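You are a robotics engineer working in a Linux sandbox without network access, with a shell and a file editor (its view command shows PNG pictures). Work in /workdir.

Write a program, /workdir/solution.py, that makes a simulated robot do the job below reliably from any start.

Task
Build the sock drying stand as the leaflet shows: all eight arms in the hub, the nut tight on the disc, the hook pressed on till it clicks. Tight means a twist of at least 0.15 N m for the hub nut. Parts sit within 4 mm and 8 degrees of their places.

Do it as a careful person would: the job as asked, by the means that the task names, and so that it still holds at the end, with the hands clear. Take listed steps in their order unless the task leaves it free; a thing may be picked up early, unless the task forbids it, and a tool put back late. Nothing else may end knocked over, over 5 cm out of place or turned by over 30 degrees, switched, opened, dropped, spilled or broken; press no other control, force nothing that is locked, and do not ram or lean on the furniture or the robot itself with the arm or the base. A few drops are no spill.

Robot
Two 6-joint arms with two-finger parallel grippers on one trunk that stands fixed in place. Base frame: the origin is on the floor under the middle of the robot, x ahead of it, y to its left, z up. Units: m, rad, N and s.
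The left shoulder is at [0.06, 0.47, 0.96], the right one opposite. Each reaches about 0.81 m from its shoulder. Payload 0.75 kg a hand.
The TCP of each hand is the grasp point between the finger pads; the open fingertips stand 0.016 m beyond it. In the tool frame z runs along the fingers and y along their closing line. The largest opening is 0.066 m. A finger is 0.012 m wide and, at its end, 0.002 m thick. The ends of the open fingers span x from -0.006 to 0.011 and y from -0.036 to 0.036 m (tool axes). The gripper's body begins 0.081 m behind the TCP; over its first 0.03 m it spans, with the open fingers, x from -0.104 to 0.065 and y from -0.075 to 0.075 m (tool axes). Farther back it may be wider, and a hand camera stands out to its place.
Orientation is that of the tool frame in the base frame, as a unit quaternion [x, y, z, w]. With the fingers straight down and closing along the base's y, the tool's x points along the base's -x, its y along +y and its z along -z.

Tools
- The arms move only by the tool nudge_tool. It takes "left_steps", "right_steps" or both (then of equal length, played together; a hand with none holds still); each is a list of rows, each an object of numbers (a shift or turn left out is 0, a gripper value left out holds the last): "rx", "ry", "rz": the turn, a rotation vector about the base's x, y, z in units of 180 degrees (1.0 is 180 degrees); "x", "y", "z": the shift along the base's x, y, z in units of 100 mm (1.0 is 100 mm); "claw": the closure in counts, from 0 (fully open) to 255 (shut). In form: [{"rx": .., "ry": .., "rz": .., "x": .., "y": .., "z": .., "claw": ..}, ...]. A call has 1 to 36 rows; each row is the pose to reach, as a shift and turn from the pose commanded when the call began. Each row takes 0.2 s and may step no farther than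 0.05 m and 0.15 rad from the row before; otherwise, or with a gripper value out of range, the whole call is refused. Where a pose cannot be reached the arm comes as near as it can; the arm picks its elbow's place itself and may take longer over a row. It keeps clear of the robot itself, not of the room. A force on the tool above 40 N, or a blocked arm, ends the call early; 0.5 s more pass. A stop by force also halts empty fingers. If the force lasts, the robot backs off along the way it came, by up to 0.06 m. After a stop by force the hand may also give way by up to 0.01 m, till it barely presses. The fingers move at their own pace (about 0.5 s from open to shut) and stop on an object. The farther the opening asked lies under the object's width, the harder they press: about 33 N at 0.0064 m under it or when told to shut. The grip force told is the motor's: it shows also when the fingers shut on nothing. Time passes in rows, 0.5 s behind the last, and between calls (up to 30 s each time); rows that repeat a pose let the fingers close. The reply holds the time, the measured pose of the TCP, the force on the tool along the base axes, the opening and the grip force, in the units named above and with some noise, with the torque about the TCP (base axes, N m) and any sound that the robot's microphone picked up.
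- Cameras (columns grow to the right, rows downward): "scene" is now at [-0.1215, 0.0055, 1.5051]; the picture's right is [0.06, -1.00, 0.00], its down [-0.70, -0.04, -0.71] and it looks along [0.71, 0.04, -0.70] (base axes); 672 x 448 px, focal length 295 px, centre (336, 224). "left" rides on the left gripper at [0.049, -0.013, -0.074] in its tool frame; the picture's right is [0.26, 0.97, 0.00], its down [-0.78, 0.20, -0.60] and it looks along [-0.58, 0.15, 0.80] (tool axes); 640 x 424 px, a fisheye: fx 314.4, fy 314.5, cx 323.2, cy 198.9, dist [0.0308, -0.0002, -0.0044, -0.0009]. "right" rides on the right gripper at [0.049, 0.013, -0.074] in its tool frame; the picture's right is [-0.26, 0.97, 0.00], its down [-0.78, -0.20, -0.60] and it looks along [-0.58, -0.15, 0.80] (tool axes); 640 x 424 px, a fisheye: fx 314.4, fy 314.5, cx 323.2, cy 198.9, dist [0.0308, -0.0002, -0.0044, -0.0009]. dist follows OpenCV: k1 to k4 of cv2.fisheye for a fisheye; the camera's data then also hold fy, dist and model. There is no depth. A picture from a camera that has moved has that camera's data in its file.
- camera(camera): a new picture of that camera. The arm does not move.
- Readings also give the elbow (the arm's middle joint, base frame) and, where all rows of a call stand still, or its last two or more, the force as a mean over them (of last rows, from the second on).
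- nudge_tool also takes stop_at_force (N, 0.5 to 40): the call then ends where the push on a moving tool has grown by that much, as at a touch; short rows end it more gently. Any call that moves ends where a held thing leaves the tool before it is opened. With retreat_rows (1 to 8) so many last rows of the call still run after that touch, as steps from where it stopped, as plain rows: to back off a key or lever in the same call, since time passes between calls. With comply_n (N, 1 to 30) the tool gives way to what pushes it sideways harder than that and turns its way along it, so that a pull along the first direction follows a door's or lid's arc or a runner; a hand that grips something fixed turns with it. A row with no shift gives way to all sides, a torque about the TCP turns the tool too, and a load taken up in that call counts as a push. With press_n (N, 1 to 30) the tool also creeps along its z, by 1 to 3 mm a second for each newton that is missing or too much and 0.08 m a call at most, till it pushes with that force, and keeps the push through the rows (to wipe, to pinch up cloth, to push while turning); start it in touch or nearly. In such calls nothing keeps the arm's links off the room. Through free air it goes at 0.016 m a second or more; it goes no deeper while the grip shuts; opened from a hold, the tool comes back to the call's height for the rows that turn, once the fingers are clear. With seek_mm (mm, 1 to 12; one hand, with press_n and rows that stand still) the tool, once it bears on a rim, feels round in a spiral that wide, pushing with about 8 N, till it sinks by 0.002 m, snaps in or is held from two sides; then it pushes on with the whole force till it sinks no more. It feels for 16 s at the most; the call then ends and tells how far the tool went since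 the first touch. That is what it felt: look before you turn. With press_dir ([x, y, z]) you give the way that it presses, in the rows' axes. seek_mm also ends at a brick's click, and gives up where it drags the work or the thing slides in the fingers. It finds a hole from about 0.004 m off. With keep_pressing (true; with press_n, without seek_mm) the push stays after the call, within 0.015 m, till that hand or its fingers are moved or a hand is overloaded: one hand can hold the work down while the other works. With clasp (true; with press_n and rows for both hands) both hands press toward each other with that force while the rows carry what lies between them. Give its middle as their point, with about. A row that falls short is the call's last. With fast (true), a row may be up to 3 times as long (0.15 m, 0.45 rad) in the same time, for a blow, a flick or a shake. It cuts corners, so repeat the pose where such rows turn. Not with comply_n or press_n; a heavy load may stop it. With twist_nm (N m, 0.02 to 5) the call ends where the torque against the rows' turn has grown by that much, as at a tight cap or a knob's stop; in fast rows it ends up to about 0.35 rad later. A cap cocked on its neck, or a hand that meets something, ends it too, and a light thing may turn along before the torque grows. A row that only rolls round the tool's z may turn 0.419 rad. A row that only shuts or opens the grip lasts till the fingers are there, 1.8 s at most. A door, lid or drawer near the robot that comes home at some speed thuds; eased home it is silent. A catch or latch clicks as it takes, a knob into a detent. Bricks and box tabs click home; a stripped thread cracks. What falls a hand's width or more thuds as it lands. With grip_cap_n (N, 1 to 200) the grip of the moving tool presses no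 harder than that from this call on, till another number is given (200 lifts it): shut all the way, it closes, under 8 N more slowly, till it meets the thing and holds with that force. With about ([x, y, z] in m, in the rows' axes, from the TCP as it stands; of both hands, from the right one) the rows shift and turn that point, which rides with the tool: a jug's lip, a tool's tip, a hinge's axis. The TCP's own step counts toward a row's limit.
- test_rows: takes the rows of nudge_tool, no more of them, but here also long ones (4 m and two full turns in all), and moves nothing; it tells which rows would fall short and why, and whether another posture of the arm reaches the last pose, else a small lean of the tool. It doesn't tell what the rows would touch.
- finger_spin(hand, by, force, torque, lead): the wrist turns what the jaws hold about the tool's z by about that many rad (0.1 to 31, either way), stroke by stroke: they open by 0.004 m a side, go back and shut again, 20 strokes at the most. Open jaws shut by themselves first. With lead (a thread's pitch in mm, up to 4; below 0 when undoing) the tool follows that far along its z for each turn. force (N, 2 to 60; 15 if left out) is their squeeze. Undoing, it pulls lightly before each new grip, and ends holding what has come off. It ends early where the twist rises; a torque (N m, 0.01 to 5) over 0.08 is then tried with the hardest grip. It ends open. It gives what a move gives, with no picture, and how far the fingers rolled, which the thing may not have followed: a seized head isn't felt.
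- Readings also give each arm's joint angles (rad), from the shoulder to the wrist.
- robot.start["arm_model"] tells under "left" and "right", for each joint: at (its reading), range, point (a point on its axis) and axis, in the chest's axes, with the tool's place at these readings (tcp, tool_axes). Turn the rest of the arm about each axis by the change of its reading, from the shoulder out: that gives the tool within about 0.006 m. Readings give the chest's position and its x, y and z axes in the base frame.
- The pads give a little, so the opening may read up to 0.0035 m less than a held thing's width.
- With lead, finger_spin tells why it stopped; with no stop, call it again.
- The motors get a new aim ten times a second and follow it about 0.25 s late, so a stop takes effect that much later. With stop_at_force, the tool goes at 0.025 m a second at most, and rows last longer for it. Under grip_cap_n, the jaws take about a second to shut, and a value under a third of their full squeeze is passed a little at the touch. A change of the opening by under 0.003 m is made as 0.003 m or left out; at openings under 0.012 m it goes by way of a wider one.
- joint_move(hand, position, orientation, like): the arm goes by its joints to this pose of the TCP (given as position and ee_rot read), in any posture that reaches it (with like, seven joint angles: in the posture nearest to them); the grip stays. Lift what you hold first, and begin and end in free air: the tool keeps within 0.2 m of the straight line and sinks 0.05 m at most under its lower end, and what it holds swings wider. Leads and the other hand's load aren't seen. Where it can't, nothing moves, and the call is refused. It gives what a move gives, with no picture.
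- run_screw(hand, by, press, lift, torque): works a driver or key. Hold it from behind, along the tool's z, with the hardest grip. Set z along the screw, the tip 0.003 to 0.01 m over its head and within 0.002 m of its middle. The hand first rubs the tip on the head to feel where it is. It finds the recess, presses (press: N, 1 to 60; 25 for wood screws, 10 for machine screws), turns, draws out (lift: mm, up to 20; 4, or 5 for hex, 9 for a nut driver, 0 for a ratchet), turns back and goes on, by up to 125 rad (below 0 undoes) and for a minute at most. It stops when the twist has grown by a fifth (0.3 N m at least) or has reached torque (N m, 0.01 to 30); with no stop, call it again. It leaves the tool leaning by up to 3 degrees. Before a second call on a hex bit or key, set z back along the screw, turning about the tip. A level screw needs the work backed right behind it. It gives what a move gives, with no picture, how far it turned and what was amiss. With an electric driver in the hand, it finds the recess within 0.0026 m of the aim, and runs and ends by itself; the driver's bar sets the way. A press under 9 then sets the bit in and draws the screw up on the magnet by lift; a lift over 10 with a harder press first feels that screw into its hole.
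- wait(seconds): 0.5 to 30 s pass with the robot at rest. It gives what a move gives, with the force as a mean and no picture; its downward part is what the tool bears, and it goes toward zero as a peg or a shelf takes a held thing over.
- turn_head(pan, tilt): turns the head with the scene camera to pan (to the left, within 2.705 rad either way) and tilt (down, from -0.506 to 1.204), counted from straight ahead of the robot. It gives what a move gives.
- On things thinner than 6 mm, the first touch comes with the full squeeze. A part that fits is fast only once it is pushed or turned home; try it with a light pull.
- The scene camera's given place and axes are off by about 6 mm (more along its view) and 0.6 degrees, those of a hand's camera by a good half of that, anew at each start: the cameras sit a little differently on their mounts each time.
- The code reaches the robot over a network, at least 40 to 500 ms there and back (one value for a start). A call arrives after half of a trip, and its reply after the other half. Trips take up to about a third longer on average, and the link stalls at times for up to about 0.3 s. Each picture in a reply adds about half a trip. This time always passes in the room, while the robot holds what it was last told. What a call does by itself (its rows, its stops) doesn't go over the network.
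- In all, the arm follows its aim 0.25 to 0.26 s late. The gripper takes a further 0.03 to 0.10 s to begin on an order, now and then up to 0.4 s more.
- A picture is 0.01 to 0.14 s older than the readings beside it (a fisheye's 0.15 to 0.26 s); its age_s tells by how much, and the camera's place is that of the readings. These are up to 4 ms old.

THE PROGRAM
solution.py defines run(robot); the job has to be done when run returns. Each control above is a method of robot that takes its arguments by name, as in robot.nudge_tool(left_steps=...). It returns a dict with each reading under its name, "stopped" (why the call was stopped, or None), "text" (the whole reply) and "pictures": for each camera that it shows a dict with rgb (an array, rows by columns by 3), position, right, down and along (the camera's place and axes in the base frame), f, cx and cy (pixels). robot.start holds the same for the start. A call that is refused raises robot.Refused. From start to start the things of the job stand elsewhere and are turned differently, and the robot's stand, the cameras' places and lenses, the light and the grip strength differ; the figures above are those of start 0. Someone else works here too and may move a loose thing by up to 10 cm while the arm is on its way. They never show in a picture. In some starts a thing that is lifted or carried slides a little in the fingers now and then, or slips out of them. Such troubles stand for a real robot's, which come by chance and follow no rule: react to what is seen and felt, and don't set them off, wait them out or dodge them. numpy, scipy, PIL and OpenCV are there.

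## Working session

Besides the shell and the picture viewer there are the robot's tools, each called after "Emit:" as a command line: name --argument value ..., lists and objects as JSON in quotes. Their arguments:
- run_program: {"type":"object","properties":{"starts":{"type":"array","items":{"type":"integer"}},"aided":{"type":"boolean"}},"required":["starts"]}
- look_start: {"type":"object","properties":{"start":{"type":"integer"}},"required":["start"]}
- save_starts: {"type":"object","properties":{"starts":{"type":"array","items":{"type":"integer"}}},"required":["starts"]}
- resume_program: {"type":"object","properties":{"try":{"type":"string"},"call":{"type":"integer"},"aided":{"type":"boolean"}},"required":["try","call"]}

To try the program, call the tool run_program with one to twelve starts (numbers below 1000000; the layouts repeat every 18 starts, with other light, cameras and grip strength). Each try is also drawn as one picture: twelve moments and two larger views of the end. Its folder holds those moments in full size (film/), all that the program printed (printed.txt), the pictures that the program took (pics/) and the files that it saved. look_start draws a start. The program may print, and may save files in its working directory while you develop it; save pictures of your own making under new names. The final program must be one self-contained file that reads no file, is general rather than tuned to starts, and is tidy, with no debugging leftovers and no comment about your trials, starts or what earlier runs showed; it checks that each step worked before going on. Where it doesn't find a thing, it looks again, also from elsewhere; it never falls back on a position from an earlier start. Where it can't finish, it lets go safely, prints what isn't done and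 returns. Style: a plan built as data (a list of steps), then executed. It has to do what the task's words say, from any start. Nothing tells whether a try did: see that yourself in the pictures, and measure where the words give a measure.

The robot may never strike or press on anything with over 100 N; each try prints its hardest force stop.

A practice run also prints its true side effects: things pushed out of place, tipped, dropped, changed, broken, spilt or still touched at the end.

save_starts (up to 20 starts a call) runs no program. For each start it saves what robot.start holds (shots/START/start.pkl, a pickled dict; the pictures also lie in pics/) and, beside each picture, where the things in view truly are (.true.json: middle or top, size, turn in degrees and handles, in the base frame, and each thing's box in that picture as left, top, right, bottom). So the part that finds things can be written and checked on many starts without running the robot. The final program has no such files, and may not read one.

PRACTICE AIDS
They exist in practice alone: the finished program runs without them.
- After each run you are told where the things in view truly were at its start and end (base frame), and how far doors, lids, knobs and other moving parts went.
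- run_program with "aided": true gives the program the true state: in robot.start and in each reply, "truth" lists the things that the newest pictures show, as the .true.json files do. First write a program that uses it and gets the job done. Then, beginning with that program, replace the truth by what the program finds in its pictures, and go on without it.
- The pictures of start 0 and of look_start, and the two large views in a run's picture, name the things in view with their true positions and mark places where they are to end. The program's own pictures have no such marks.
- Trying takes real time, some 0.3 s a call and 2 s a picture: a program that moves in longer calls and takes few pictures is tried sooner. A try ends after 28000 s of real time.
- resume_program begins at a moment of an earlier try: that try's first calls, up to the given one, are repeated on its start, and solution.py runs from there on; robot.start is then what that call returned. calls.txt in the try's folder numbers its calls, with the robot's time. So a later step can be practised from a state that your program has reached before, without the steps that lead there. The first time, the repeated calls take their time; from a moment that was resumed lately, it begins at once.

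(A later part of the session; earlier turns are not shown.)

```bash
cd /workdir && cat src/60_moves.py src/65_handling.py
```

```text
# ---------------------------------------------------------------- getting about

DOWN = np.diag([-1.0, 1, -1, 1])


def attitude(azimuth, lean=0.0, roll=0.0):
    """The tool's axes with the fingers down, then leant so that they point toward the azimuth."""
    return turn("z", azimuth) @ turn("y", -lean) @ DOWN @ turn("z", roll)


def beside_shoulder(arm, ahead, inward, up, azimuth, lean, roll):
    """A tool pose from the shoulder, mirrored for the right arm (m and degrees)."""
    side = np.sign(arm.shoulder_read[1, 3])
    return arm.shoulder_read @ shift(ahead, -side * inward, up) @ attitude(*DEG * np.r_[side * azimuth, lean, side * roll])


PARKED = (0.21, -0.12, 0.14, 30, 0, 0)
GLANCES = [(0.30, -0.04, 0.11, -25, 22, 0), (0.40, 0.03, 0.04, -60, 30, 0), (0.34, -0.03, 0.04, -120, 30, -60),
           (0.19, 0.42, 0.04, -90, 20, -100), (0.24, 0.22, 0.04, -40, 35, -80), (0.36, 0.37, 0.06, -40, 35, -25),
           (0.30, 0.35, 0.03, 0, -15, 0), (0.39, 0.17, 0.03, -30, -15, 0), (0.16, 0.29, 0.16, -10, 20, -10),
           (0.45, 0.08, 0.07, -10, 5, 10), (0.38, 0.17, 0.12, -10, 25, 30), (0.34, 0.25, 0.09, -30, 10, 60),
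           (0.42, 0.11, 0.04, 0, 35, 95), (0.28, 0.22, 0.04, 80, 30, 110)]


class Mover:
    """Moves the arms about the bench without touching anything, and looks for things."""

    def __init__(self, robot):
        self.rig = Rig(robot)
        self.arms = list(self.rig.arms.values())
        self.bench = Bench(self.rig)

    def other(self, arm):
        return self.arms[1 - self.arms.index(arm)]

    def get_bearings(self):
        """Looks at the room from many sides, well above the table, to calibrate the robot and find the things."""
        def go(arm, place):
            arm.play(arm.aims([arm.solve(beside_shoulder(arm, *place))]), 0.24)

        for arm in self.arms:
            q = arm.joints()
            arm.jump(np.r_[q[0], q[1] - 0.2, q[2:] + [0.1, 0, 0.1, 0]])
            go(arm, PARKED)
        views = []
        for pan, tilt in ((0.35, 0.75), (-0.35, 0.75), (0, 0.85)):
            self.rig.call("turn_head", pan=pan, tilt=tilt)
            views.append(self.rig.look("scene"))
        for arm in self.arms:
            for place in GLANCES:
                go(arm, place)
                views.append(self.rig.look(arm.side))
            go(arm, PARKED)
        agreeing = self.rig.calibrate(views)
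        dbg('agree', agreeing, *[fmt(np.r_[a.offset, between(a.mount_read, a.mount), between(a.shoulder_read, a.shoulder)] * 1e3, '%.0f') + ';' for a in self.arms])
        if np.median(agreeing) < 30:
            raise Failure("the pictures do not agree with each other")
        self.bench.survey(views)

    def room(self, arm, q, opening, others, enough=0.03):
        """How clear the arm and its load are at these joint angles."""
        *hand, forearm, upper = arm.bodies(q, opening)
        hand += self.bench.load(arm, q)
        return self.bench.room(hand + [forearm], others, clearance(hand, [upper], enough))

    def travel(self, arm, T, opening=None):
        """Brings the tool to a pose by a clear way: straight through the joints, or over what is between."""
        start, goal = arm.joints(), arm.solve(T)
        if goal is None:
            raise Failure(f"the {arm.side} arm cannot reach there")
        width = max(arm.opening(), opening or 0)
        others = self.bench.bodies() + self.other(arm).bodies() + self.bench.load(self.other(arm))
        ends = [(q, self.room(arm, q, width, others)) for q in (start, goal)]
        lever = np.array([0.55, 0.55, 0.45, 0.25, 0.25, 0.13])

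        def clear(a, b):
            for q in np.linspace(a, b, int(np.linalg.norm((b - a) * lever) / 0.025) + 2)[1:]:
                need = min([0.028] + [gap - 2 * MM + 0.12 * max(np.linalg.norm((q - end) * lever) - 0.05, 0)
                                      for end, gap in ends])
                if self.room(arm, q, width, others) < need:
                    return False
            return True

        stops = np.array([start, goal] + self.retreats(arm, start) + self.retreats(arm, goal))
        lengths = np.linalg.norm((stops[:, None] - stops) * lever, axis=2) + 0.02
        is_clear = functools.cache(lambda a, b: clear(stops[a], stops[b]))
        while True:
            toward = shortest_path(lengths, indices=1, return_predecessors=True)[1]
            if toward[0] < 0:
                raise Failure(f"the {arm.side} arm has no clear way")
            route = [0]
            while route[-1] != 1:
                route.append(toward[route[-1]])
            blocked = next((leg for leg in itertools.pairwise(route) if not is_clear(*leg)), None)
            if blocked is None:
                break
            lengths[blocked] = lengths[blocked[::-1]] = np.inf
        dbg('   travel', arm.side, route, fmt(goal, '%.2f'), 'room', fmt([e[1] * 1e3 for e in ends], '%.0f'))
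        arm.trim = np.zeros(6)
        arm.play(arm.aims(stops[route[1:]]), 0.16 if arm.held else 0.22, opening)

    @staticmethod
    def retreats(arm, q):
        """Postures with the wrist higher or nearer than at q, and the hand turned the same way if it can be."""
        wrist = forward(np.eye(4), q)[1][4]
        postures = []
        for rise, share in ((0.05, 1), (0.1, 0.95), (0.17, 0.85), (0.26, 0.7), (0.34, 0.55), (0.05, 0.7), (0.16, 0.55)):
            radius = max(share * np.linalg.norm(wrist[:2]), 0.2)
            raised = backward(np.eye(4), shift(radius, 0, wrist[2] + rise + HAND))
            posture = np.r_[q[0], raised[1:3], q[3], q[4] + np.cos(q[3]) * np.sum(q[1:3] - raised[1:3]), q[5]]
            if np.isfinite(posture).all():
                postures.append(np.clip(posture, *(arm.limits.T + arm.offset + [[0.03], [-0.03]])))
        return postures

    def park(self, arm):
        T = beside_shoulder(arm, *PARKED)
        if np.linalg.norm(between(arm.tool(), T)) > 0.1:
            self.travel(arm, T, None if arm.held else OPEN)
        if not arm.in_step:
            arm.jump(arm.solve(T))

    def viewpoints(self, arm, point, elevations, distances, keep_from=(), also=()):
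        """Tool poses, with their costs and the best first, from which the hand's camera sees the point."""
        sight = unit([-0.25, -6 * arm.mount[1, 3], 1])
        sideways = unit(np.cross(sight, [1, 0, 0]))
        eye_to_tool = inverse(pose(arm.mount[:3, 3], np.c_[np.cross(sideways, sight), sideways, sight]))
        ways = list(itertools.product(range(0, 360, 15), enumerate(elevations), enumerate(distances), range(0, 360, 60)))
        poses = np.array([pose(point) @ attitude(azimuth * DEG, (90 - elevation) * DEG, roll * DEG) @ shift(z=-distance)
                          for azimuth, (_, elevation), (_, distance), roll in ways]) @ eye_to_tool
        joints = backward(arm.shoulder, poses)
        costs = (arm.strain(poses) + [0.4 * way[1][0] + 0.3 * way[2][0] for way in ways]
                 + 0.25 * np.nan_to_num(np.abs(joints - arm.joints()).max(1)))
        busy = self.other(arm).bodies() + list(keep_from)
        others = self.bench.bodies() + busy + self.bench.load(self.other(arm))
        screens = [(shape, T, 0) for shape, T in others]
        for k in np.argsort(costs)[:np.isfinite(costs).sum()]:
            eye = apply(poses[k], arm.mount[:3, 3])
            near = np.array([point, *also]) + 0.045 * unit(eye - point)
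            if not hidden(near, eye, screens, 3 * MM).any() and self.room(arm, joints[k], OPEN, others) > 0.025:
                yield costs[k], poses[k]

    def watch(self, arm, point, elevations=(60, 45, 75, 30), distances=(0.17, 0.22, 0.3), **wishes):
        """Points an empty hand's camera at the point. Tells whether it could."""
        for _, T in itertools.islice(self.viewpoints(arm, point, elevations, distances, **wishes), 0, 12, 4):
            try:
                self.travel(arm, T, OPEN)
                return True
            except Failure as failure:
                print(f"Looking from elsewhere, as {failure}.")
        return False

    def nearer_arm(self, point):
        return min(self.arms, key=lambda arm: np.linalg.norm(point - arm.shoulder[:3, 3]) + bool(arm.held))

    def inspect(self, thing, spread, arm=None, point=None):
        """Takes a close look at a thing. Tells whether it is about where it should be."""
        point = thing.middle if point is None else point
        arm = arm or self.nearer_arm(point)
        self.park(self.other(arm))
        return self.watch(arm, point) and self.bench.refit(thing, [self.rig.look(arm.side)], spread)

    def seek(self, thing):
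        """Looks for a thing whose place is not known: first where it was last seen, then all over the table."""
        height, views = self.bench.height, []
        spots = [np.array([x, y, height]) for x in (0.34, 0.56) for y in (-0.42, -0.16, 0.1, 0.36)]
        if thing.last_seen is not None:
            spots.sort(key=lambda spot: np.linalg.norm(spot - thing.last_seen))
            spots.insert(0, np.r_[thing.last_seen[:2], height])
        for spot in spots:
            arm = self.nearer_arm(spot)
            self.park(self.other(arm))
            eyes = []
            for _, T in self.viewpoints(arm, spot, (62, 50, 75), (0.3, 0.36)):
                eye = apply(T, arm.mount[:3, 3])
                if all(np.linalg.norm(eye - other) > 0.15 for other in eyes):
                    eyes.append(eye)
                    self.travel(arm, T, OPEN)
                    views.append(self.rig.look(arm.side))
                if len(eyes) == 3:
                    break
            if eyes and self.bench.find_near(thing, views, spot):
                return
        raise Failure(f"the {thing.kind.name} is nowhere to be seen")


# ---------------------------------------------------------------- taking and putting down

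@dataclasses.dataclass(eq=False)
class Grip:
    """A way to hold a thing: the tool's pose in it, the width between the pads, and how much it is disliked.

    Far off, the fingers may come at it a little askew; the thing then rights itself between them."""
    pose: np.ndarray
    width: float
    cost: float
    askew: np.ndarray = None


def grips(place, width, azimuths, leans, depth, cost, skews=(0,)):
    """Grips of a place that lies depth beyond the tool's point (mm and degrees). A lean above 0 has the camera below."""
    def tool(azimuth, lean, skew):
        return (pose(np.multiply(place, MM)) @ turn("z", azimuth * DEG) @ turn("x", skew * DEG)
                @ attitude(0, lean * DEG) @ shift(z=-depth * MM))

    return [Grip(tool(azimuth, lean, 0), width * MM, cost(lean) + (skew / 7) ** 2, tool(azimuth, lean, skew))
            for azimuth in azimuths for lean in leans for skew in skews]


SQUARE, ROUND, FLATS = range(0, 360, 90), range(0, 360, 15), np.arange(22.5, 360, 45)
LEANS = range(-120, 121, 10)
GRIPS = {
    FOOT: grips((0, 0, 44), 40, ROUND, (-60, -50, -40, 40, 50, 60), 4, lambda lean: 0),
    POLE: grips((0, 0, 130), 16, SQUARE, LEANS, 3, lambda lean: ((lean + 25) / 90) ** 2 + (lean > 10)),
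    HUB: grips((0, 0, 50), 58, ROUND, LEANS, 3, lambda lean: ((lean + 15) / 70) ** 2),
    PEG_ARM: grips((20, 0, 8), 8, (0,), range(-50, 51, 5), 9, lambda lean: (lean / 40) ** 2, (-9, -6, -3, 0, 3, 6, 9)),
    DISC: grips((0, 0, 6.5), 54, ROUND, range(-60, 61, 5), 12, lambda lean: (lean / 50) ** 2),
    NUT: grips((0, 0, 10), 29, FLATS, LEANS, 10, lambda lean: (lean / 50) ** 2),
    HOOK: grips((0, 0, 9), 18, (90, 270), [a for a in LEANS if abs(a) >= 50], 10, lambda lean: ((abs(lean) - 60) / 50) ** 2),
}
PULL_OUT = {FOOT: 0.0, POLE: 0.035, PEG_ARM: 0.07}
STAND_OFF = 0.045


def jaw_gap(width):
    """How far the fingers open to go round something of this width."""
    return min(1.3 * width + 0.01, OPEN)


class Site:
    """Poses at which a thing is to be taken or left, and what each grip of each arm costs there."""

    def __init__(self, mover, thing, poses, rise, choices, taking):
        self.mover, self.thing, self.poses, self.rise, self.choices = mover, thing, poses, rise, choices
        tools = np.array(poses) @ np.array([grip.askew if taking else grip.pose for grip in choices])[:, None]
        self.tools = np.array([tools, tools @ shift(z=-STAND_OFF), shift(z=rise) @ tools])
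        low = (tools[..., 2, :3] @ PALM.corners.T).min(-1) + tools[..., 2, 3] < mover.bench.height + 6 * MM
        self.costs = np.array([arm.strain(self.tools).max(0) + np.where(low, np.inf, 0) for arm in mover.arms])
        self.checked = np.zeros(self.costs.shape, bool)

    def check(self, index):
        """Adds to a cost how tight the place is for the hand. Tells whether that had been done already."""
        if self.checked[index]:
            return True
        arm, grip, bench = self.mover.arms[index[0]], self.choices[index[1]], self.mover.bench
        others, own = bench.bodies(self.thing), [(self.thing.kind.shape, self.poses[index[2]])]
        postures = [arm.bodies(arm.solve(T), jaw_gap(grip.width)) for T in self.tools[:, index[1], index[2]]]
        fingers = min(bench.room(bodies[:2], others, 0.004) for bodies in postures)
        rest = min([bench.room(bodies[2:4], others, clearance(bodies[:3], bodies[4:])) for bodies in postures]
                   + [clearance(postures[0][2:3], own)])
        cramped = fingers < -1.5 * MM or rest < 6 * MM
        self.costs[index] += np.inf if cramped else 0.3 * np.exp(-fingers / MM) + 3 * np.exp(-rest / 0.008)
        self.checked[index] = True
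        return False


def best_carry(start, end):
    """The cheapest arm and grip that suit both sites: (cost, arm's number, grip's number, pose numbers), or None."""
    liking = np.array([grip.cost for grip in start.choices])
    while True:
        total = liking + start.costs.min(2) + end.costs.min(2)
        way = np.unravel_index(total.argmin(), total.shape)
        if not np.isfinite(total[way]):
            return None
        picks = [site.costs[way].argmin() for site in (start, end)]
        if start.check((*way, picks[0])) and end.check((*way, picks[1])):
            return total[way], *way, picks


class Handler(Mover):
    """Takes things, carries them and puts them down."""

    def site(self, thing, poses, rise=None, choices=None, taking=False):
        rise = PULL_OUT.get(thing.kind, 0.03) if rise is None else rise
        return Site(self, thing, poses, rise, choices or GRIPS[thing.kind], taking)

    def source(self, thing, choices=None):
        return self.site(thing, [thing.pose], None, choices, True)

    def grasp(self, arm, thing, grip):
        """Closes the fingers on a thing, after a last look at it from just before it."""
        dbg('grasp', thing.kind.name, arm.side, 'lean %.0f' % (angle_between(grip.pose[:3, 2], -UP) / DEG), 'x up %.2f' % grip.pose[2, 0], 'cost %.1f' % grip.cost)
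        self.park(self.other(arm))
        self.travel(arm, thing.pose @ grip.askew @ shift(z=-STAND_OFF), jaw_gap(grip.width))
        turning = min(0.06, 2 * MM / thing.kind.shape.ball[1])
        spread = [2.5 * MM, 2.5 * MM, 1.5 * MM, 0.012, 0.012, turning if thing.kind.sides else 0.001]
        if not self.bench.refit(thing, [self.rig.look(arm.side)], spread):
            thing.lose()
            raise Failure(f"the {thing.kind.name} is not where it was")
        T, tips = thing.pose @ grip.askew, (0, 0, 0.01)
        arm.glide(T @ shift(z=-0.024))
        arm.settle(T @ shift(z=-0.024), (1.5 * MM, 2.5 * MM, 0.03), tips)
        arm.glide(T @ shift(z=-0.001), 0.06)
        arm.settle(T, (1.2 * MM, 1.2 * MM, 0.03), tips, tries=2)
        arm.grip(0)
        dbg('   shut', arm.opening(), arm.reading('grip_force'), fmt(1e3 * between(T, arm.tool())))
        if not -4 * MM < arm.opening() - grip.width < 3 * MM:
            self.let_go(arm, grip.width)
            raise Failure(f"the fingers did not close on the {thing.kind.name}")
        arm.held, arm.hold = thing, inverse(grip.pose)

    def take(self, arm, thing, grip):
        self.grasp(arm, thing, grip)
        arm.glide(shift(z=PULL_OUT.get(thing.kind, 0.03)) @ arm.tool(), 0.07)
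        self.see_hold(arm, [self.rig.look(arm.side)])

    def see_hold(self, arm, views):
        """Finds how the held thing sits in the fingers now."""
        thing, tool = arm.held, views[0].tool
        thing.pose = tool @ arm.hold
        for looseness in (1, 4):
            spread = np.array([1.5 * MM * looseness, 0.5 * MM, 1.5 * MM * looseness, 0.01, 0.04 * looseness, 0.01])
            found = arm.opening() > 2 * MM and self.bench.refit(thing, views, spread, tool @ shift(z=0.008))
            if found:
                arm.hold = inverse(tool) @ thing.pose
                return found
        raise Failure(f"the {thing.kind.name} is not to be seen in the fingers")

    def let_go(self, arm, width=None):
        """Opens the fingers without strain on what they hold, and draws them back."""
        if arm.held:
            arm.held.pose = arm.tool() @ arm.hold
        gap = jaw_gap(width or arm.opening())
        arm.held = None
        arm.relax(gap)
        tool = arm.tool()
        away = next((T for T in (tool @ shift(z=-d) for d in (STAND_OFF, 0.03, 0.02)) if arm.solve(T) is not None), tool)
        arm.glide(away)

    def free_spots(self, thing, radius, overhang=0.0):
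        """Places of the table at which a disc of this radius lies clear of the rest, with the gap that is left."""
        bench = self.bench
        spots = np.array([(x, y, bench.height) for x in np.arange(0.24, 0.7, 0.005) for y in np.arange(-0.6, 0.6, 0.005)])
        gaps = bench.inset(spots) + overhang
        for shape, T in bench.bodies(thing):
            gaps = np.minimum(gaps, footprint_gap(shape, T, spots))
        return spots[gaps > radius], gaps[gaps > radius] - radius

    def fetch(self, thing, goals, rise, choices=None):
        """Takes a thing so that it can be brought to one of the goals, by way of the table if need be."""
        for _ in range(3):
            if thing.pose is None:
                self.seek(thing)
            start, end = self.source(thing, choices), self.site(thing, goals, rise, choices)
            direct = best_carry(start, end)
            dbg('fetch', thing.kind.name, direct)
            relay = None if direct and direct[0] < 3 else self.best_relay(thing, end)
            if direct and (not relay or direct[0] < relay[0] + 2):
                self.take(self.arms[direct[1]], thing, start.choices[direct[2]])
                return self.arms[direct[1]]
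            if not relay:
                break
            _, arm, grip, rest = relay
            self.take(arm, thing, grip)
            self.put_down(arm, rest)
        raise Failure(f"no grip brings the {thing.kind.name} to its place")

    def resting_poses(self, thing):
        """Poses in which a thing may be left on the table for a while."""
        spots, gaps = self.free_spots(thing, thing.kind.shape.ball[1] + 0.012)
        far = np.max([np.linalg.norm((spots - arm.shoulder[:3, 3])[:, :2], axis=1) for arm in self.arms], 0)
        chosen = []
        for spot in spots[np.argsort(far - np.minimum(gaps, 0.05))]:
            if len(chosen) < 8 and all(np.linalg.norm(spot - other) > 0.06 for other in chosen):
                chosen.append(spot)
        rests = {POLE: POLE.rests[1:], HOOK: HOOK.rests[:2]}.get(thing.kind, thing.kind.rests[:1])
        return [pose(spot) @ turn("z", yaw * DEG) @ rest for spot in chosen for yaw in range(0, 360, 20) for rest in rests]

    def best_relay(self, thing, end):
        """The best way to put a thing down so that it can be taken anew for the site: (cost, arm, grip, pose)."""
        start, rests = self.source(thing), self.resting_poses(thing)
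        leave, retake = self.site(thing, rests), self.site(thing, rests, None, end.choices)
        while True:
            legs = [(np.array([grip.cost for grip in far.choices]) + far.costs.min(2))[..., None] + near.costs
                    for near, far in ((leave, start), (retake, end))]
            total = sum(leg.min((0, 1)) for leg in legs)
            k = total.argmin()
            if not np.isfinite(total[k]):
                return None
            first, second = (np.unravel_index(leg[..., k].argmin(), leg.shape[:2]) for leg in legs)
            if (start.check((*first, 0)) and end.check((*second, end.costs[second].argmin()))
                    and leave.check((*first, k)) and retake.check((*second, k))):
                dbg('relay', total[k], first, second, fmt(rests[k][:3, 3] * 1e3))
                return total[k], self.arms[first[0]], start.choices[first[1]], rests[k]

    def put_down(self, arm, rest):
        T = rest @ inverse(arm.hold)
        self.travel(arm, shift(z=0.03) @ T)
        self.see_hold(arm, [self.rig.look(arm.side)])
        T = rest @ inverse(arm.hold)
        arm.glide(shift(z=0.008) @ T)
        arm.settle(shift(z=0.008) @ T, (3 * MM, 2 * MM, 0.03))
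        arm.glide(shift(z=-0.003) @ T, 0.03)
        self.let_go(arm)
```

```bash
cd /workdir && cat src/70_building.py dev/e7.py dev/log.py dev/resume.py dev/sub.py build.sh d.sh
```

```text
# ---------------------------------------------------------------- building the stand

@dataclasses.dataclass(eq=False)
class Joint:
    """How a part goes onto the stand. Its seats are poses in the base, all equally good."""
    part: Kind
    base: Kind
    seats: list
    tip: tuple
    depth: float
    force: float
    watch_from: tuple = ()
    grips: list = None


def turned(T, count):
    return [T @ turn("z", 2 * np.pi * k / count) for k in range(count)]


POLE_IN_FOOT = Joint(POLE, FOOT, turned(shift(z=0.016), 4), (0, 0, 0), 0.045, 12, (35, 25, 45))
HUB_ON_POLE = Joint(HUB, POLE, turned(shift(z=0.112), 4), (0, 0, 0), 0.038, 12, (-25, -18, -32))
ARM_IN_HUB = [Joint(PEG_ARM, HUB, [turn("z", angle * DEG) @ shift(0.0194, 0, 0.0614)], (0, 0, -0.017), 0.017, 6)
              for angle in (0, 180, 90, 270, 45, 225, 135, 315)]
DISC_ON_HUB = Joint(DISC, HUB, turned(shift(z=0.075), 24), (0, 0, 0), 0.022, 3)
EASY_REACH = 0.525
HOVER = 0.018


class Builder(Handler):
    """Puts the stand together."""

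    def working_spot(self):
        """Where to slide the foot next: into easy reach of the arm at the rack, and as near as can be to the other."""
        bench, foot, rack = self.bench, self.bench.the(FOOT), self.bench.the(RACK)
        here = foot.pose[:3, 3]
        spots = np.vstack([here, self.free_spots(foot, 0.083, overhang=0.035)[0]])
        way = here + np.linspace(0, 1, 12)[:, None, None] * (spots - here)
        near = self.nearer_arm(rack.middle)
        own, other = (np.linalg.norm((spots - arm.shoulder[:3, 3])[:, :2], axis=1) for arm in (near, self.other(near)))
        cost = (8 * np.maximum(own - EASY_REACH, 0) + np.maximum(other - EASY_REACH, 0)
                + 4 * np.maximum(0.08 - bench.inset(spots), 0) + 2 * np.maximum(0.3 - spots[:, 0], 0)
                + 0.15 * np.linalg.norm(spots - here, axis=1))
        for thing in bench.things:
            if thing is not foot and thing.pose is not None:
                gaps = footprint_gap(thing.kind.shape, thing.pose, way)
                wanted = 0.11 if thing.kind in (RACK, BOARD, PEG_ARM) else 0.21
                cost += 2 * np.maximum(wanted - gaps[-1], 0) + 10 * (gaps.min(0) < min(0.083, gaps[0, 0] - MM))
        return spots[cost.argmin()] if cost.min() < cost[0] - 0.09 else None

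    def place_foot(self):
        """Slides the foot, which is too heavy to lift, to where the arms can work on it."""
        foot = self.bench.the(FOOT)
        for _ in range(5):
            spot = self.working_spot()
            dbg('foot from', fmt(foot.pose[:3, 3] * 1e3), 'to', spot, [np.linalg.norm((foot.middle - a.shoulder[:3, 3])[:2]).round(3) for a in self.arms])
            if spot is None:
                foot.fitted = True
                return
            way = spot - foot.pose[:3, 3]
            outward = spot - self.nearer_arm(self.bench.the(RACK).middle).shoulder[:3, 3]
            twist = wrapped(heading(outward) + np.pi / 8 - heading(foot.pose[:3, 0]), np.pi / 4)
            choices = [dataclasses.replace(grip, cost=2 - 2 * (unit(way) @ (foot.pose @ grip.pose)[:3, 1]) ** 2)
                       for grip in GRIPS[FOOT]]
            sites = [self.site(foot, [T], 0, choices) for T in (foot.pose, nudged(foot.pose, np.r_[way, twist * UP]))]
            carry = best_carry(*sites)
            if not carry:
                raise Failure("no grip suits the foot")
            arm, grip = self.arms[carry[1]], choices[carry[2]]
            self.grasp(arm, foot, grip)
            way = spot - foot.pose[:3, 3]
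            self.drag(arm, way * min(1, 0.13 / (1 + grip.cost) / np.linalg.norm(way)), twist)
            self.let_go(arm)
            foot.pose = shift(*foot.pose[:2, 3], self.bench.height) @ turn("z", heading(foot.pose[:3, 0]))
            if not self.inspect(foot, [9 * MM, 9 * MM, MM, 0.004, 0.004, 0.15], arm):
                foot.lose()
                self.seek(foot)

    @staticmethod
    def drag(arm, way, twist):
        """Draws the held thing along the table, with as much pull as it takes."""
        start, whole, pull = arm.tool(), np.r_[way[:2], 0, twist * UP], 6.0
        for _ in range(25):
            here = arm.tool()[:3, 3]
            left = (start[:3, 3] + whole[:3] - here) * [1, 1, 0]
            if np.linalg.norm(left) < 0.01 or left @ way < 0 or pull > 24:
                return
            stride = min(0.035, 0.8 * np.linalg.norm(left))
            T = nudged(start, whole * np.clip(1 - (np.linalg.norm(left) - stride) / np.linalg.norm(way), 0, 1))
            T[:2, 3] = (here + stride * unit(left))[:2]
            arm.glide(T, 0.09, pull * unit(left))
            lag = stride - (arm.tool()[:3, 3] - here) @ unit(left)
            dbg('   drag', '%.1f' % pull, fmt(left * 1e3), 'lag %.1f' % (lag * 1e3), fmt(between(T, arm.tool()) * 1e3), arm.reading('ft_force'), arm.opening())
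            pull += np.clip(150 * lag, -2, 2) + 0.7 * (lag > 0.8 * stride)

    def see_joint(self, arm, joint, helper):
        """Finds the held part and the part that is to take it, as the carrying arm sees them from where it is."""
        views = [self.rig.look(hand.side) for hand in (arm, helper) if hand]
        views[0].stray = 0.2 * MM
        if helper:
            views[1].stray = 2 * MM
        for view, stray in zip(views, self.see_hold(arm, views).strays):
            view.pose, view.stray = pose(-stray) @ view.pose, 0.3 * MM
        base = self.bench.the(joint.base)
        mouth = pose(apply(base.pose @ joint.seats[0], np.add(joint.tip, joint.depth * UP)))
        if not self.bench.refit(base, views, [2 * MM, 2 * MM, 1.5 * MM, 0.006, 0.006, 0.06], mouth):
            raise Failure(f"the {base.kind.name} is not where it was")
        return views

    def see_socket(self, arm, view):
        """Tells whether the square socket under the held hub is turned by an eighth from where it was taken to be."""
        T, spread = arm.tool() @ arm.hold, [0.3 * MM] * 3 + [0.005] * 3
        merits = [fit(HUB_SOCKET, T @ turn("z", angle), spread, [view], self.bench.screens(arm.held), T, 1).merit
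                  for angle in (0, np.pi / 4)]
        dbg('   socket', merits)
        return merits[1] > merits[0]

    def hover_over(self, arm, joint):
        """Carries the held part over the seat that suits its hold best. Returns that, and a hand that watches."""
        base, thing, helper = self.bench.the(joint.base), arm.held, self.other(arm)
        held = [Grip(inverse(arm.hold), arm.opening(), 0)]
        site = self.site(thing, [base.pose @ seat for seat in joint.seats], joint.depth + HOVER, held)
        site.costs[self.arms.index(helper)] = np.inf
        carry = best_carry(site, site)
        if not carry:
            raise Failure(f"the {thing.kind.name} cannot be fitted as it is held")
        seat = joint.seats[carry[3][0]]
        home = base.pose @ seat @ inverse(arm.hold)
        self.park(helper)
        self.travel(arm, shift(z=joint.depth + HOVER) @ home)
        mouth = apply(base.pose @ seat, joint.tip) + joint.depth * UP
        lowest = arm.bodies(arm.solve(home), jaw_gap(arm.opening()))
        return seat, helper if joint.watch_from and self.watch(helper, mouth, joint.watch_from, keep_from=lowest) else None

    def line_up(self, arm, joint):
        """Brings the held part just over a seat. Returns that seat, and a hand that watches."""
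        def hover(gap):
            return self.bench.the(joint.base).pose @ seat @ shift(z=joint.depth + gap) @ inverse(arm.hold)

        seat, helper = self.hover_over(arm, joint)
        views = self.see_joint(arm, joint, helper)
        if joint.part is HUB and helper and self.see_socket(arm, views[1]):
            arm.hold = arm.hold @ turn("z", np.pi / 4)
            seat, helper = self.hover_over(arm, joint)
            self.see_joint(arm, joint, helper)
        arm.glide(hover(0.009), 0.05)
        arm.settle(hover(0.005), (1.5 * MM, 2 * MM, 0.02), apply(arm.hold, joint.tip), 3)
        self.see_joint(arm, joint, helper)
        arm.settle(hover(0.0025), (0.7 * MM, 1.5 * MM, 0.015), apply(arm.hold, joint.tip), 3)
        return seat, helper

    @staticmethod
    def feel_in(arm, joint, home):
        """Lowers the part and, while it stands on the rim, slides it about under a light push. Tells whether it sank."""
        tip, rim, free_trim = apply(arm.hold, joint.tip), shift(z=joint.depth) @ home, arm.trim
        arm.press(shift(z=-MM) @ rim, 1.0, 0.02)
        for k in range(12):
            sunk = (apply(rim, tip) - apply(arm.tool(), tip))[2]
            dbg('      feel', fmt(1e3 * between(rim @ pose(tip), arm.tool() @ pose(tip))), arm.reading('ft_force'))
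            if sunk > 3 * MM:
                break
            step = np.sqrt(k + 1) * np.array([0.5 * MM * np.cos(2.4 * k), 0.5 * MM * np.sin(2.4 * k), 0, 0, 0, 0.018 * (-1) ** k])
            T = shift(z=-sunk) @ nudged(rim @ pose(tip), step) @ pose(-tip)
            arm.correct(T, (0.4 * MM, MM, 0.02), tip, -joint.force / 30 * UP)
        arm.trim = free_trim
        return sunk > 3 * MM

    @staticmethod
    def push_home(arm, joint, home):
        """Guides the part down, and pushes and rocks it where it sticks. Tells how far it stays over its seat."""
        def height():
            return arm.tool()[2, 3] - home[2, 3]

        push, stuck = 0.5, 0
        while height() > 0.5 * MM and stuck < 5:
            before = height()
            rock = min(stuck, 2) * MM * np.array([np.cos(2.4 * stuck), np.sin(2.4 * stuck)])
            arm.press(shift(*rock, max(before - (0.004 if stuck else 0.014), -MM)) @ home, push, 0.04)
            dbg('      push', push, fmt(1e3 * between(home, arm.tool())), arm.reading('ft_force'))
            if before - height() < 1.5 * MM:
                push, stuck = push + joint.force / 4, stuck + 1
        return height()

    def part_for(self, joint):
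        """The part for a joint. Of the arms: one near the stand that leaves a handy arm for each later pocket."""
        base = self.bench.the(joint.base)
        parts = [thing for thing in self.bench.things if thing.kind is joint.part and not thing.fitted]
        at_hand = [thing for thing in parts if thing.pose is None or any(arm.held is thing for arm in self.arms)]
        if at_hand or len(parts) == 1:
            return (at_hand + parts)[0]
        liking = np.array([grip.cost for grip in GRIPS[joint.part]])[:, None]
        sources = [self.source(thing).costs + liking for thing in parts]
        ends = [self.site(parts[0], [base.pose @ later.seats[0]], joint.depth + HOVER).costs
                for later in ARM_IN_HUB[ARM_IN_HUB.index(joint):]]
        costs = np.array([[min(np.min(source + end), 9) for source in sources] for end in ends])
        costs[0] += [2 * np.linalg.norm(thing.middle - base.middle) for thing in parts]
        return parts[linear_sum_assignment(costs)[1][0]]

    def mount(self, joint):
        thing, base = self.part_for(joint), self.bench.the(joint.base)
        arm = next((arm for arm in self.arms if arm.held is thing), None)
        arm = arm or self.fetch(thing, [base.pose @ seat for seat in joint.seats], joint.depth + HOVER, joint.grips)
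        seat, helper = self.line_up(arm, joint)
        home = base.pose @ seat @ inverse(arm.hold)
        if not self.feel_in(arm, joint, home):
            arm.glide(shift(z=joint.depth + HOVER) @ home)
            raise Failure(f"the {joint.part.name} does not find its way in")
        self.push_home(arm, joint, home)
        self.let_go(arm)
        views = [self.rig.look(hand.side) for hand in (arm, helper) if hand]
        self.bench.refit(base, views, [1.5 * MM, 1.5 * MM, 1.5 * MM, 0.006, 0.006, 0.03])
        self.bench.refit(thing, views, [1.5 * MM, 1.5 * MM, 3 * MM, 0.02, 0.02, 0.03])
        dbg('   seated', fmt(1e3 * between(np.eye(4), inverse(base.pose @ seat) @ thing.pose)))
        thing.fitted = True


def experiment(robot):
    w=Builder(robot); M=lambda j:(lambda:w.mount(j))
    steps=[('bearings',w.get_bearings),('foot',w.place_foot),('pole',M(POLE_IN_FOOT)),('hub',M(HUB_ON_POLE))]+[(f'arm{k}',M(j)) for k,j in enumerate(ARM_IN_HUB)]+[('disc',M(DISC_ON_HUB))]
    k=[n for n,_ in steps].index(FROM)+1 if RESUME else 0
    for n,f in steps[k:]:
        try: f()
        except Failure as e: print(str(e)); f()
        truth('pole','hub') if 'arm' not in n else 0; mark(n)
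        if n==UNTIL: break
UNTIL='arm2'
import pickle, time, traceback, base64, zlib
np.set_printoptions(precision=4, suppress=True, linewidth=200, legacy='1.25')
fmt=lambda v,k='%5.1f':' '.join(k%x for x in np.ravel(v))
LOG=[]; TXT=[]; VIEWS=[]; DUMP={'marks':{}}; CLOCK=[0]; RESUME=None
def dbg(*a): TXT.append(f'[{len(LOG)} v{len(VIEWS)-1} {CLOCK[0]:.0f}s] '+' '.join(str(x) for x in a))
def note(views,kind,found):
    for k,v in enumerate(views): v.fits.append((kind.name,inverse(v.pose)@(found.pose if found.strays is None else pose(found.strays[k])@found.pose),found.merit))
    return ''
_print=print
def print(*a): dbg('PRINT',*a); _print(str(a[0])[:110])
_call=Rig.call
def _logged(self,name,**kw):
    try: r=_call(self,name,**kw)
    except Failure: LOG.append(dict(name=name,kw=kw,r={})); raise
    LOG.append(dict(name=name,kw=kw,r={k:v for k,v in r.items() if k!='pictures'})); CLOCK[0]=r.get('clock',CLOCK[0])
    if r.get('truth'): DUMP['truth']=r['truth']
    ex=[l for l in r['text'].split('\n') if not l.startswith(('left_','right_','chest','head','clock','taken','stops so')) and 'allow' not in l]
    if ex: dbg('   TEXT',str(ex)[:300])
    return r
Rig.call=_logged
_look=Rig.look
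def _looked(self,c):
    v=_look(self,c); v.truth=LOG[-1]['r'].get('truth'); v.call=len(LOG); v.n=len(VIEWS); v.fits=[]; v.hands=[(a.tool(),a.opening()) for a in self.arms.values()]; VIEWS.append(v)
    for old in VIEWS[-60:-59]: old.__dict__.pop('slopes',None)
    return v
Rig.look=_looked
_play=Arm.play
def _played(self,*a,**k):
    try: return _play(self,*a,**k)
    finally:
        if LOG: LOG[-1].update(side=self.side,aim=self.aim.copy(),q=self.joints(),sag=self.sag(self.joints()),way=self.way.copy())
Arm.play=_played
_init=Mover.__init__
def _inited(self,robot):
    global W
    W=self
    if RESUME is None: DUMP['start']={k:(v if k!='pictures' else {c:{**p,'rgb':np.zeros((1,1,3))} for c,p in v.items()}) for k,v in robot.start.items()}; return _init(self,robot)
    S=pickle.loads(zlib.decompress(base64.b64decode(RESUME))); DUMP['start']=S['start']; DUMP['base']=0
    class R: start=S['start']
    _init(self,R); self.rig.robot=robot; restore(self,S)
    if 'left_position' in robot.start: self.rig.readings=robot.start
Mover.__init__=_inited
def restore(w,S):
    w.rig.readings=S['readings']; w.rig.head_mount=S['head']; b=w.bench; b.height,b.rim=S['height'],S['rim']; b.table_edge=Shape([],S['edge'].astype(float))
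    for t,d in zip(b.things,S['things']): t.__dict__.update(d)
    for a,d in zip(w.arms,S['arms']): a.__dict__.update(d); a.held=None if d['held'] is None else b.things[d['held']]
def mark(name):
    b=W.bench; dbg('MARK',name)
    if b.rim is None: return
    DUMP['marks'][name]=pickle.loads(pickle.dumps(dict(call=len(LOG),start=DUMP['start'],readings={k:v for k,v in W.rig.readings.items() if k not in('pictures','truth')},head=W.rig.head_mount,height=b.height,rim=b.rim,edge=b.table_edge.edges[::2].astype(np.float16),
        things=[{k:v for k,v in t.__dict__.items() if k!='kind'} for t in b.things],
        arms=[{**{k:v for k,v in a.__dict__.items() if k not in('rig','limits')},'held':a.held and b.things.index(a.held)} for a in W.arms])))
def save():
    open('dbg.txt','w').write('\n'.join(TXT)+'\n')
    DUMP['cal']={a.side:(a.offset,a.mount,a.shoulder) for a in W.arms}
    vs=[{k:x for k,x in v.__dict__.items() if k in ('camera','rgb','focal','centre','fisheye','read','pose','joints','tool','truth','call','n','hands','fits')} for v in VIEWS]
    for v in vs: v['rgb']=cv2.imencode('.jpg',v['rgb'],[cv2.IMWRITE_JPEG_QUALITY,97,cv2.IMWRITE_JPEG_SAMPLING_FACTOR,cv2.IMWRITE_JPEG_SAMPLING_FACTOR_444])[1].tobytes()
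    pickle.dump(dict(log=LOG,views=vs,dump=DUMP),open('log.pkl','wb'))
def truth(*names):
    for t in DUMP.get('truth',[]):
        if any(n in t['name'] for n in names) and t['foot_top_z'][1]>0.85 or t['name'] in names: dbg('   TRUTH',t['name'],t['centre'],t['yaw'],t['tilt'],t['foot_top_z'])
experiment=globals().get('run')
def run(robot):
    t0=time.time()
    try: experiment(robot)
    except BaseException: dbg(traceback.format_exc()); _print(traceback.format_exc()[-120:])
    finally: mark('end'); dbg('cpu',time.process_time(),'wall',time.time()-t0); save()
import sys,pickle,zlib,base64,glob,os
run,name=sys.argv[1:3]; d=glob.glob(f'/workdir/runs/{run}*')[0]
P=pickle.load(open(d+'/log.pkl','rb')); S=P['dump']['marks'][name]
base=int(open(d+'/calls.txt').read().strip().split('\n')[-1].split()[0])-len(P['log'])
open('/workdir/dev/state.py','w').write('RESUME=%r\nFROM=%r\n'%(base64.b64encode(zlib.compress(pickle.dumps(S))).decode(),name)); print(os.path.basename(d),'call',S['call']+base)
import re,glob
def find(part): return [f for f in sorted(glob.glob('/workdir/src/*.py')) if part in f][0]
def sub(part,old,new):
    f=find(part); s=open(f).read(); assert s.count(old)==1,(s.count(old),old[:80]); open(f,'w').write(s.replace(old,new))
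def put(part,name,new):
    """replace def/class `name` (with its decorators) by new text"""
    f=find(part); L=open(f).read().split('\n'); ks=[i for i,l in enumerate(L) if re.match(r'\s*(def|class) %s\b'%name,l)]; assert len(ks)==1,(name,ks)
    a=k=ks[0]; ind=len(L[k])-len(L[k].lstrip())
    while L[a-1].strip().startswith('@'): a-=1
    b=k+1
    while b<len(L) and (not L[b].strip() or len(L[b])-len(L[b].lstrip())>ind): b+=1
    while not L[b-1].strip(): b-=1
    if not new: b+=1 if ind else 2
    L[a:b]=new.strip('\n').split('\n') if new else []; open(f,'w').write('\n'.join(L))
#!/bin/sh
cd /workdir
if [ -n "$1" ]; then cat src/*.py dev/log.py "$@" > solution.py; else cat src/*.py | grep -v '^ *dbg(' > solution.py; fi
python3 -m py_compile solution.py
#!/bin/sh
# d.sh [run glob] [grep -v pattern]
f=$(ls -d /workdir/runs/${1:-*} | tail -1); echo $f; grep -Ev '^    |^  File.*(run|experiment|lambda.)$' $f/dbg.txt | grep -Ev "${2:-XXXX}" | cut -c1-190 | sed 's/  */ /g'
```

```bash
cd /workdir && cat dev/lib.py dev/fits.py dev/calls.py dev/e6.py dev/e8.py; ./d.sh 016 
```

```text
import glob,pickle,time,sys,json,os
for _f in sorted(glob.glob('/workdir/src/*.py')): exec(compile(open(_f).read(),_f,'exec'))
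np.set_printoptions(precision=4, suppress=True, linewidth=180)
fmt=lambda v,k='%5.1f':' '.join(k%x for x in np.ravel(v))
def load(run):
    d=pickle.load(open(glob.glob(f'/workdir/runs/{run}/log.pkl')[0],'rb')); V=[]
    for x in d['views']:
        v=View.__new__(View); v.__dict__.update(x); v.rgb=cv2.imdecode(np.frombuffer(x['rgb'],np.uint8),1); v.screens=[]; v.stray=0.002 if v.camera=='scene' else 0.0005
        for side,(T,w) in zip(('left','right'),v.hands):
            if side==v.camera:
                v.tool=v.pose@inverse(d['dump']['cal'][side][1]); v.screens+=[(s,U,0.0008) for s,U in hand_bodies(v.tool,w)[:2]]
            else: v.screens+=[(s,U,0.002) for s,U in hand_bodies(T,w)]
        V.append(v)
    return d['log'],V,d['dump']
def sheet(ims,cols,path='/tmp/m.png'):
    h=max(i.shape[0] for i in ims); w=max(i.shape[1] for i in ims); M=np.zeros((h*((len(ims)-1)//cols+1),w*cols,3),np.uint8)
    for k,i in enumerate(ims): M[h*(k//cols):h*(k//cols)+i.shape[0],w*(k%cols):w*(k%cols)+i.shape[1]]=i
    cv2.imwrite(path,M[...,::-1])
def crop(v,p,size,out=480,up=UP):
    """pinhole look-at crop of width size (m) at point p; returns image and projector"""
    eye=v.pose[:3,3]; z=unit(p-eye); d=np.linalg.norm(p-eye)
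    if abs(z@up)>0.995: up=-v.pose[:3,1]
    x=unit(np.cross(z,up)); y=np.cross(z,x)
    g=(np.arange(out)-(out-1)/2)/out*size
    P=p+g[None,:,None]*x+g[:,None,None]*y
    uv=v.project(P).astype(np.float32)
    im=cv2.remap(v.rgb,uv[...,0],uv[...,1],cv2.INTER_CUBIC)
    def pr(Q):
        L=(Q-eye)@np.c_[x,y,z]; return L[...,:2]/L[...,2:]*d/size*out+(out-1)/2
    return im,pr
def tr(V,name,i=0,k=31): return ([t for t in V[k].truth if t['name']==name] or [t for v in V for t in v.truth or [] if t['name']==name])[i]
def tp(t): return pose([*t['centre'][:2],t['foot_top_z'][0]])@turn('z',t['yaw']*DEG)
def load_old(run):
    d=pickle.load(open(f'/workdir/runs/{run}/log.pkl','rb'))
    class R: start=d[0][2]; Refused=KeyError
    rig=Rig(R); V=[]
    if '17' in run:
        rig.arms['left'].calibrate(np.r_[32,-11,2.5,-60,41,15,-0.9,1.8,-2.4,7,-1,0,np.zeros(6)]*1e-3)
        rig.arms['right'].calibrate(np.r_[-2,-6,2,39,-25,-39,-3.8,0.1,4.2,3,3,-1,np.zeros(6)]*1e-3)
    for name,kw,rep,_ in d[1:]:
        if name=='camera':
            R.camera=lambda camera,rep=rep: rep
            v=rig.look(kw['camera']); v.truth=rep.get('truth'); v.n=len(V); v.hands=[(a.tool(),a.opening()) for a in rig.arms.values()]; V.append(v)
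        elif 'left_position' in rep: rig.readings=rep
    return V
def overlay(v,shape,T,size=None,out=400,p=None,screens=(),label=''):
    c,r=shape.ball; p=apply(T,c) if p is None else p
    im,pr=crop(v,p,size or 2.2*r,out); P=Probe(shape,T,v,screens,4)
    if P.count:
        h,_=P.match(np.zeros(6),1.0)
        for q,hh in zip(pr(P.points),h): cv2.circle(im,tuple(int(x) for x in q*16),16,(0,0,255) if hh>0.3 else (255,0,0),-1,cv2.LINE_AA,4)
    cv2.putText(im,f'{v.n}{v.camera[0]} {label}',(5,20),0,0.6,(255,0,255),1); return im
def measure(build,par,free,sets,rounds=6,stray=0.0007):
    """sets: list of [T, views]"""
    par=dict(par)
    for it in range(rounds):
        S=build(**par); Ds=[build(**{**par,k:par[k]+1e-4}).edges for k in free]; n=len(free); blur=[2,1.5,1.2,1,0.8,0.8,0.8,0.8][it]
        H=np.eye(n)/3.0**2; g=np.zeros(n); back=[]
        for s in sets:
            T,views=s[:2]; m=6+3*len(views); A=np.zeros((n+m,n+m)); b=np.zeros(n+m)
            A[n:,n:]=np.diag(np.r_[[0.01]*3,[0.05]*3,[stray]*(m-6)]**-2.)
            if len(s)==2: s.append(np.zeros((len(views),6)))
            b[n+6:]=-s[2][:,:3].ravel()/stray**2
            for k,v in enumerate(views):
                Tk=nudged(T,s[2][k]); P=Probe(S,Tk,v,(),8)
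                if not P.count: continue
                h,miss=P.match(np.zeros(6),blur); eye=apply(inverse(Tk),v.pose[:3,3]); J=np.zeros((P.count,n+m)); o=outline(S.edges[P.samples],eye)
                for j,E in enumerate(Ds): J[:,j]=np.sum((outline(E[P.samples],eye)-o)@T[:3,:3].T*P.by_step[:,:3],1)*1e4
                J[:,n:n+6]=P.by_step; J[:,n+6+3*k:n+9+3*k]=P.by_step[:,:3]; w=P.weight*h/(h+0.25)/blur**2
                A+=J.T*w@J; b+=J.T*w@miss
            L=np.linalg.inv(A[n:,n:]); H+=A[:n,:n]-A[:n,n:]@L@A[n:,:n]; g+=b[:n]-A[:n,n:]@L@b[n:]; back.append((L@b[n:],L@A[n:,:n]))
        d=np.linalg.solve(H,g)
        for k,x in zip(free,d): par[k]+=x
        for s,(u,W) in zip(sets,back):
            e=u-W@d; s[0]=nudged(s[0],e[:6]); s[2][:,:3]+=e[6:].reshape(-1,3)
    print('  '+'  '.join(f'{k}={par[k]:.2f}±{e:.2f}' for k,e in zip(free,np.sqrt(np.diag(np.linalg.inv(H))))))
    return par
def near(V,p,dmax=0.25):
    return sorted([v for v in V if np.linalg.norm(p-v.pose[:3,3])<dmax and v.shows(v.project(p),25) and not hidden(p[None],v.pose[:3,3],v.screens,0.004)[0]],key=lambda v:np.linalg.norm(p-v.pose[:3,3]))
import copy
def seen_from(v,T):
    w,back=copy.copy(v),inverse(T); w.pose=back@v.pose; w.screens=[(s,back@U,m) for s,U,m in v.screens]; return w
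View.seen_from=seen_from
def dbg(*a):
    if VERBOSE: print(*a)
VERBOSE=True
def note(*a): return ''
def plot(sets,title='',size=(400,300),lines=False):
    im=np.full((size[1],size[0],3),255,np.uint8); A=np.vstack([np.c_[x,y] for x,y in sets if len(x)]); lo,hi=A.min(0),A.max(0); pad=(hi-lo)*0.08+1e-9; lo-=pad; hi+=pad
    P=lambda x,y:(int((x-lo[0])/(hi[0]-lo[0])*size[0]),int((hi[1]-y)/(hi[1]-lo[1])*size[1]))
    for d in (0,1):
        st=10**np.floor(np.log10((hi[d]-lo[d])/4)); st*=5 if (hi[d]-lo[d])/st>20 else 2 if (hi[d]-lo[d])/st>9 else 1
        for v in np.arange(np.ceil(lo[d]/st),hi[d]/st)*st:
            a,b=(P(v,lo[1]),P(v,hi[1])) if d==0 else (P(lo[0],v),P(hi[0],v)); cv2.line(im,a,b,(220,220,220)); cv2.putText(im,'%g'%round(v,6),(a[0]+1,a[1]-3),0,0.35,(0,0,0))
    for (x,y),c in zip(sets,itertools.cycle([(255,0,0),(0,150,0),(0,0,255),(200,150,0),(200,0,200),(0,170,170),(0,0,0),(130,130,130)])):
        for p in zip(x,y): cv2.circle(im,P(*p),2,c,-1)
        if lines: cv2.polylines(im,[np.array([P(*p) for p in zip(x,y)])],False,c)
    cv2.putText(im,title,(40,14),0,0.5,(0,0,0)); return im
def world(run,mark='end',call=None):
    d=pickle.load(open(glob.glob(f'/workdir/runs/{run}*/log.pkl')[0],'rb')); S=d['dump']['marks'][mark]
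    class R: start=S['start']; Refused=KeyError
    w=Builder(R); w.rig.readings=S['readings']; w.rig.head_mount=S['head']; b=w.bench; b.height,b.rim=S['height'],S['rim']; b.table_edge=Shape([],S['edge'].astype(float))
    for t,e in zip(b.things,S['things']): t.__dict__.update(e)
    for a,e in zip(w.arms,S['arms']): a.__dict__.update(e); a.held=None if e['held'] is None else b.things[e['held']]
    if call: w.rig.readings=next(c['r'] for c in d['log'][call-1::-1] if 'left_position' in c['r'])
    return w
# fits.py RUN size_mm kind local_z(mm or x,y,z) view...   overlays all stored fits
exec(open('/workdir/dev/lib.py').read())
L,V,D=load(sys.argv[1]+'*'); KINDS={k.name:k for k in list(globals().values()) if isinstance(k,Kind)}
size=float(sys.argv[2])*MM; p=np.array(eval(sys.argv[4]) if ',' in sys.argv[4] else (0,0,float(sys.argv[4])))*MM; ims=[]
for n in map(int,sys.argv[5:]):
    v=V[n]; F={k:v.pose@T for k,T,m in v.fits}
    if sys.argv[3] not in F: ims.append(cv2.resize(v.rgb,(400,265))); continue
    im,pr=crop(v,apply(F[sys.argv[3]],p),size,400)
    for k,T in F.items():
        P=Probe(KINDS[k].shape,T,v,[(KINDS[j].shape,U,0) for j,U in F.items() if j!=k],4)
        if P.count:
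            for q,h in zip(pr(P.points),P.match(np.zeros(6),1.0)[0]): cv2.circle(im,tuple(int(x) for x in np.clip(q,-1e4,1e4)*16),16,(0,0,255) if h>0.3 else (255,0,0),-1,cv2.LINE_AA,4)
    cv2.putText(im,f'{n}{v.camera[0]}',(5,20),0,0.6,(255,0,255),1); ims.append(im)
sheet(ims,min(4,len(ims)))
exec(open('/workdir/dev/lib.py').read())
L,V,D=load(sys.argv[1]+'*'); a,b=map(int,sys.argv[2:4]); q0=None
for k in range(a-1,b):
    c=L[k]
    if 'aim' not in c: continue
    S=D['cal'][c['side']][2]
    if q0 is None: q0=c['q']; T0=forward(S,q0)[0]
    r=c['r']; print(k+1,'aim',fmt((c['aim']+c['sag']-q0)*1e3,'%4.0f'),'| q',fmt((c['q']-q0)*1e3,'%4.0f'),'| lag',fmt((c['aim']+c['sag']-c['q'])*1e3,'%3.0f'),'| tool',fmt(between(T0,forward(S,c['q'])[0])[:3]*1e3),'| cmd-tool',fmt(between(forward(S,c['q'])[0],forward(S,c['aim']+c['sag'])[0])[:3]*1e3,'%4.1f'),'F',fmt(r[c['side']+'_ft_force'],'%.0f'))
def experiment(robot):
    rig=Rig(robot); arm=rig.arms['left']; R={}; DUMP['R']=R
    T=pose([0.36,0.1,1.0])@attitude(-0.9); q0=arm.solve(T); arm.jump(arm.solve(pose([0.3,0.5,1.05])@attitude(0)))
    r=rig.arms['right']; r.jump(r.solve(park(r))); goto(arm,T)
    cmd=[arm.tool(arm.aim)]; C0=cmd[0]
    def raw(tag,Ts):
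        rows=[dict(zip(("x","y","z","rx","ry","rz"),np.r_[s[:3]*10,s[3:]/np.pi].tolist())) for s in [between(cmd[0],U) for U in Ts]]
        t=time.time(); rig.call('nudge_tool',left_steps=rows); cmd[0]=Ts[-1]
        R.setdefault(tag,[]).append((cmd[0],arm.joints(),arm.reading('ft_force'),arm.reading('wrist_torque'),rig.readings['clock'],time.time()-t))
    rad=unit([0.3,-0.37,0]); lat=np.cross(UP,rad); Z=np.zeros(3)
    for tag,d,n,pre in (('up',np.r_[UP*1e-4,Z],24,150),('rad',np.r_[rad*1e-4,Z],24,150),('pitch',np.r_[Z,lat*1e-3],30,100),('roll',np.r_[Z,UP*1e-3],30,100),('pitch5',np.r_[Z,lat*5e-3],16,20)):
        raw('x',[nudged(C0,-pre*d),nudged(C0,-pre*d)]); raw(tag,[C0])
        for k in range(n): raw(tag,[nudged(cmd[0],d)])
        raw('x',[C0])
    rng=np.random.default_rng(0)
    for tag,amps,rep,signs in (('dj',np.linspace(1.8,0.4,12),1,[1,1,-1,1,1,1]),('dj2',np.linspace(1.6,0.4,12),2,[1,1,-1,1,1,1]),('dj3',np.linspace(2.0,0.0,36),1,[1,1,-1,1,1,1])):
        for k in range(10):
            U=nudged(C0,np.r_[rng.normal(size=3)*0.003,rng.normal(size=3)*0.01]); a=backward(arm.shoulder,U)
            raw(tag,[arm.tool(a+(-1)**i*x*DEAD_BAND*signs) for i,x in enumerate(amps) for _ in range(rep)][:35]+[U])
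def experiment(robot):
    w=Builder(robot); joint=POLE_IN_FOOT; thing,base=w.bench.the(POLE),w.bench.the(FOOT)
    arm=w.fetch(thing,[base.pose@s for s in joint.seats],joint.depth+0.018)
    home=w.line_up(arm,joint); mark('lined'); seat=inverse(base.pose)@home@arm.hold; helper=w.other(arm)
    def rel(): return between(np.eye(4),inverse(base.pose@seat@shift(z=joint.depth))@arm.tool()@arm.hold)*1e3
    def see(tag):
        a=rel(); w.see_joint(arm,joint,helper); dbg('EXP',tag,'enc',fmt(a[:3]),'| seen',fmt(rel()),arm.reading('ft_force'))
    for k,(dx,dy) in enumerate([(1,0),(0,1),(2.5,0),(0,-2.5),(-2,2)]):
        T=lambda z:base.pose@seat@shift(dx*MM,dy*MM,joint.depth+z)@inverse(arm.hold)
        arm.settle(T(0.003),(0.5*MM,1.5*MM,0.015),apply(arm.hold,joint.tip)); dbg('EXP trial',dx,dy,fmt(rel()))
        if k<2:
            arm.press(T(-0.001),2,0.02); see('2N')
            arm.press(T(-0.001),7,0.02); see('7N')
        else:
            r=w.rig.call('nudge_tool',**{arm.side+'_steps':[{'x':0}]*2},press_n=10,press_dir=[0,0,-1],seek_mm=5); see('seek'); arm.lose_step()
        truth('pole')
        arm.glide(T(0.012),0.04); arm.settle(T(0.008),(2*MM,2*MM,0.02)); see('up')
ls: cannot access '/workdir/runs/016': No such file or directory
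grep: /dbg.txt: No such file or directory
```

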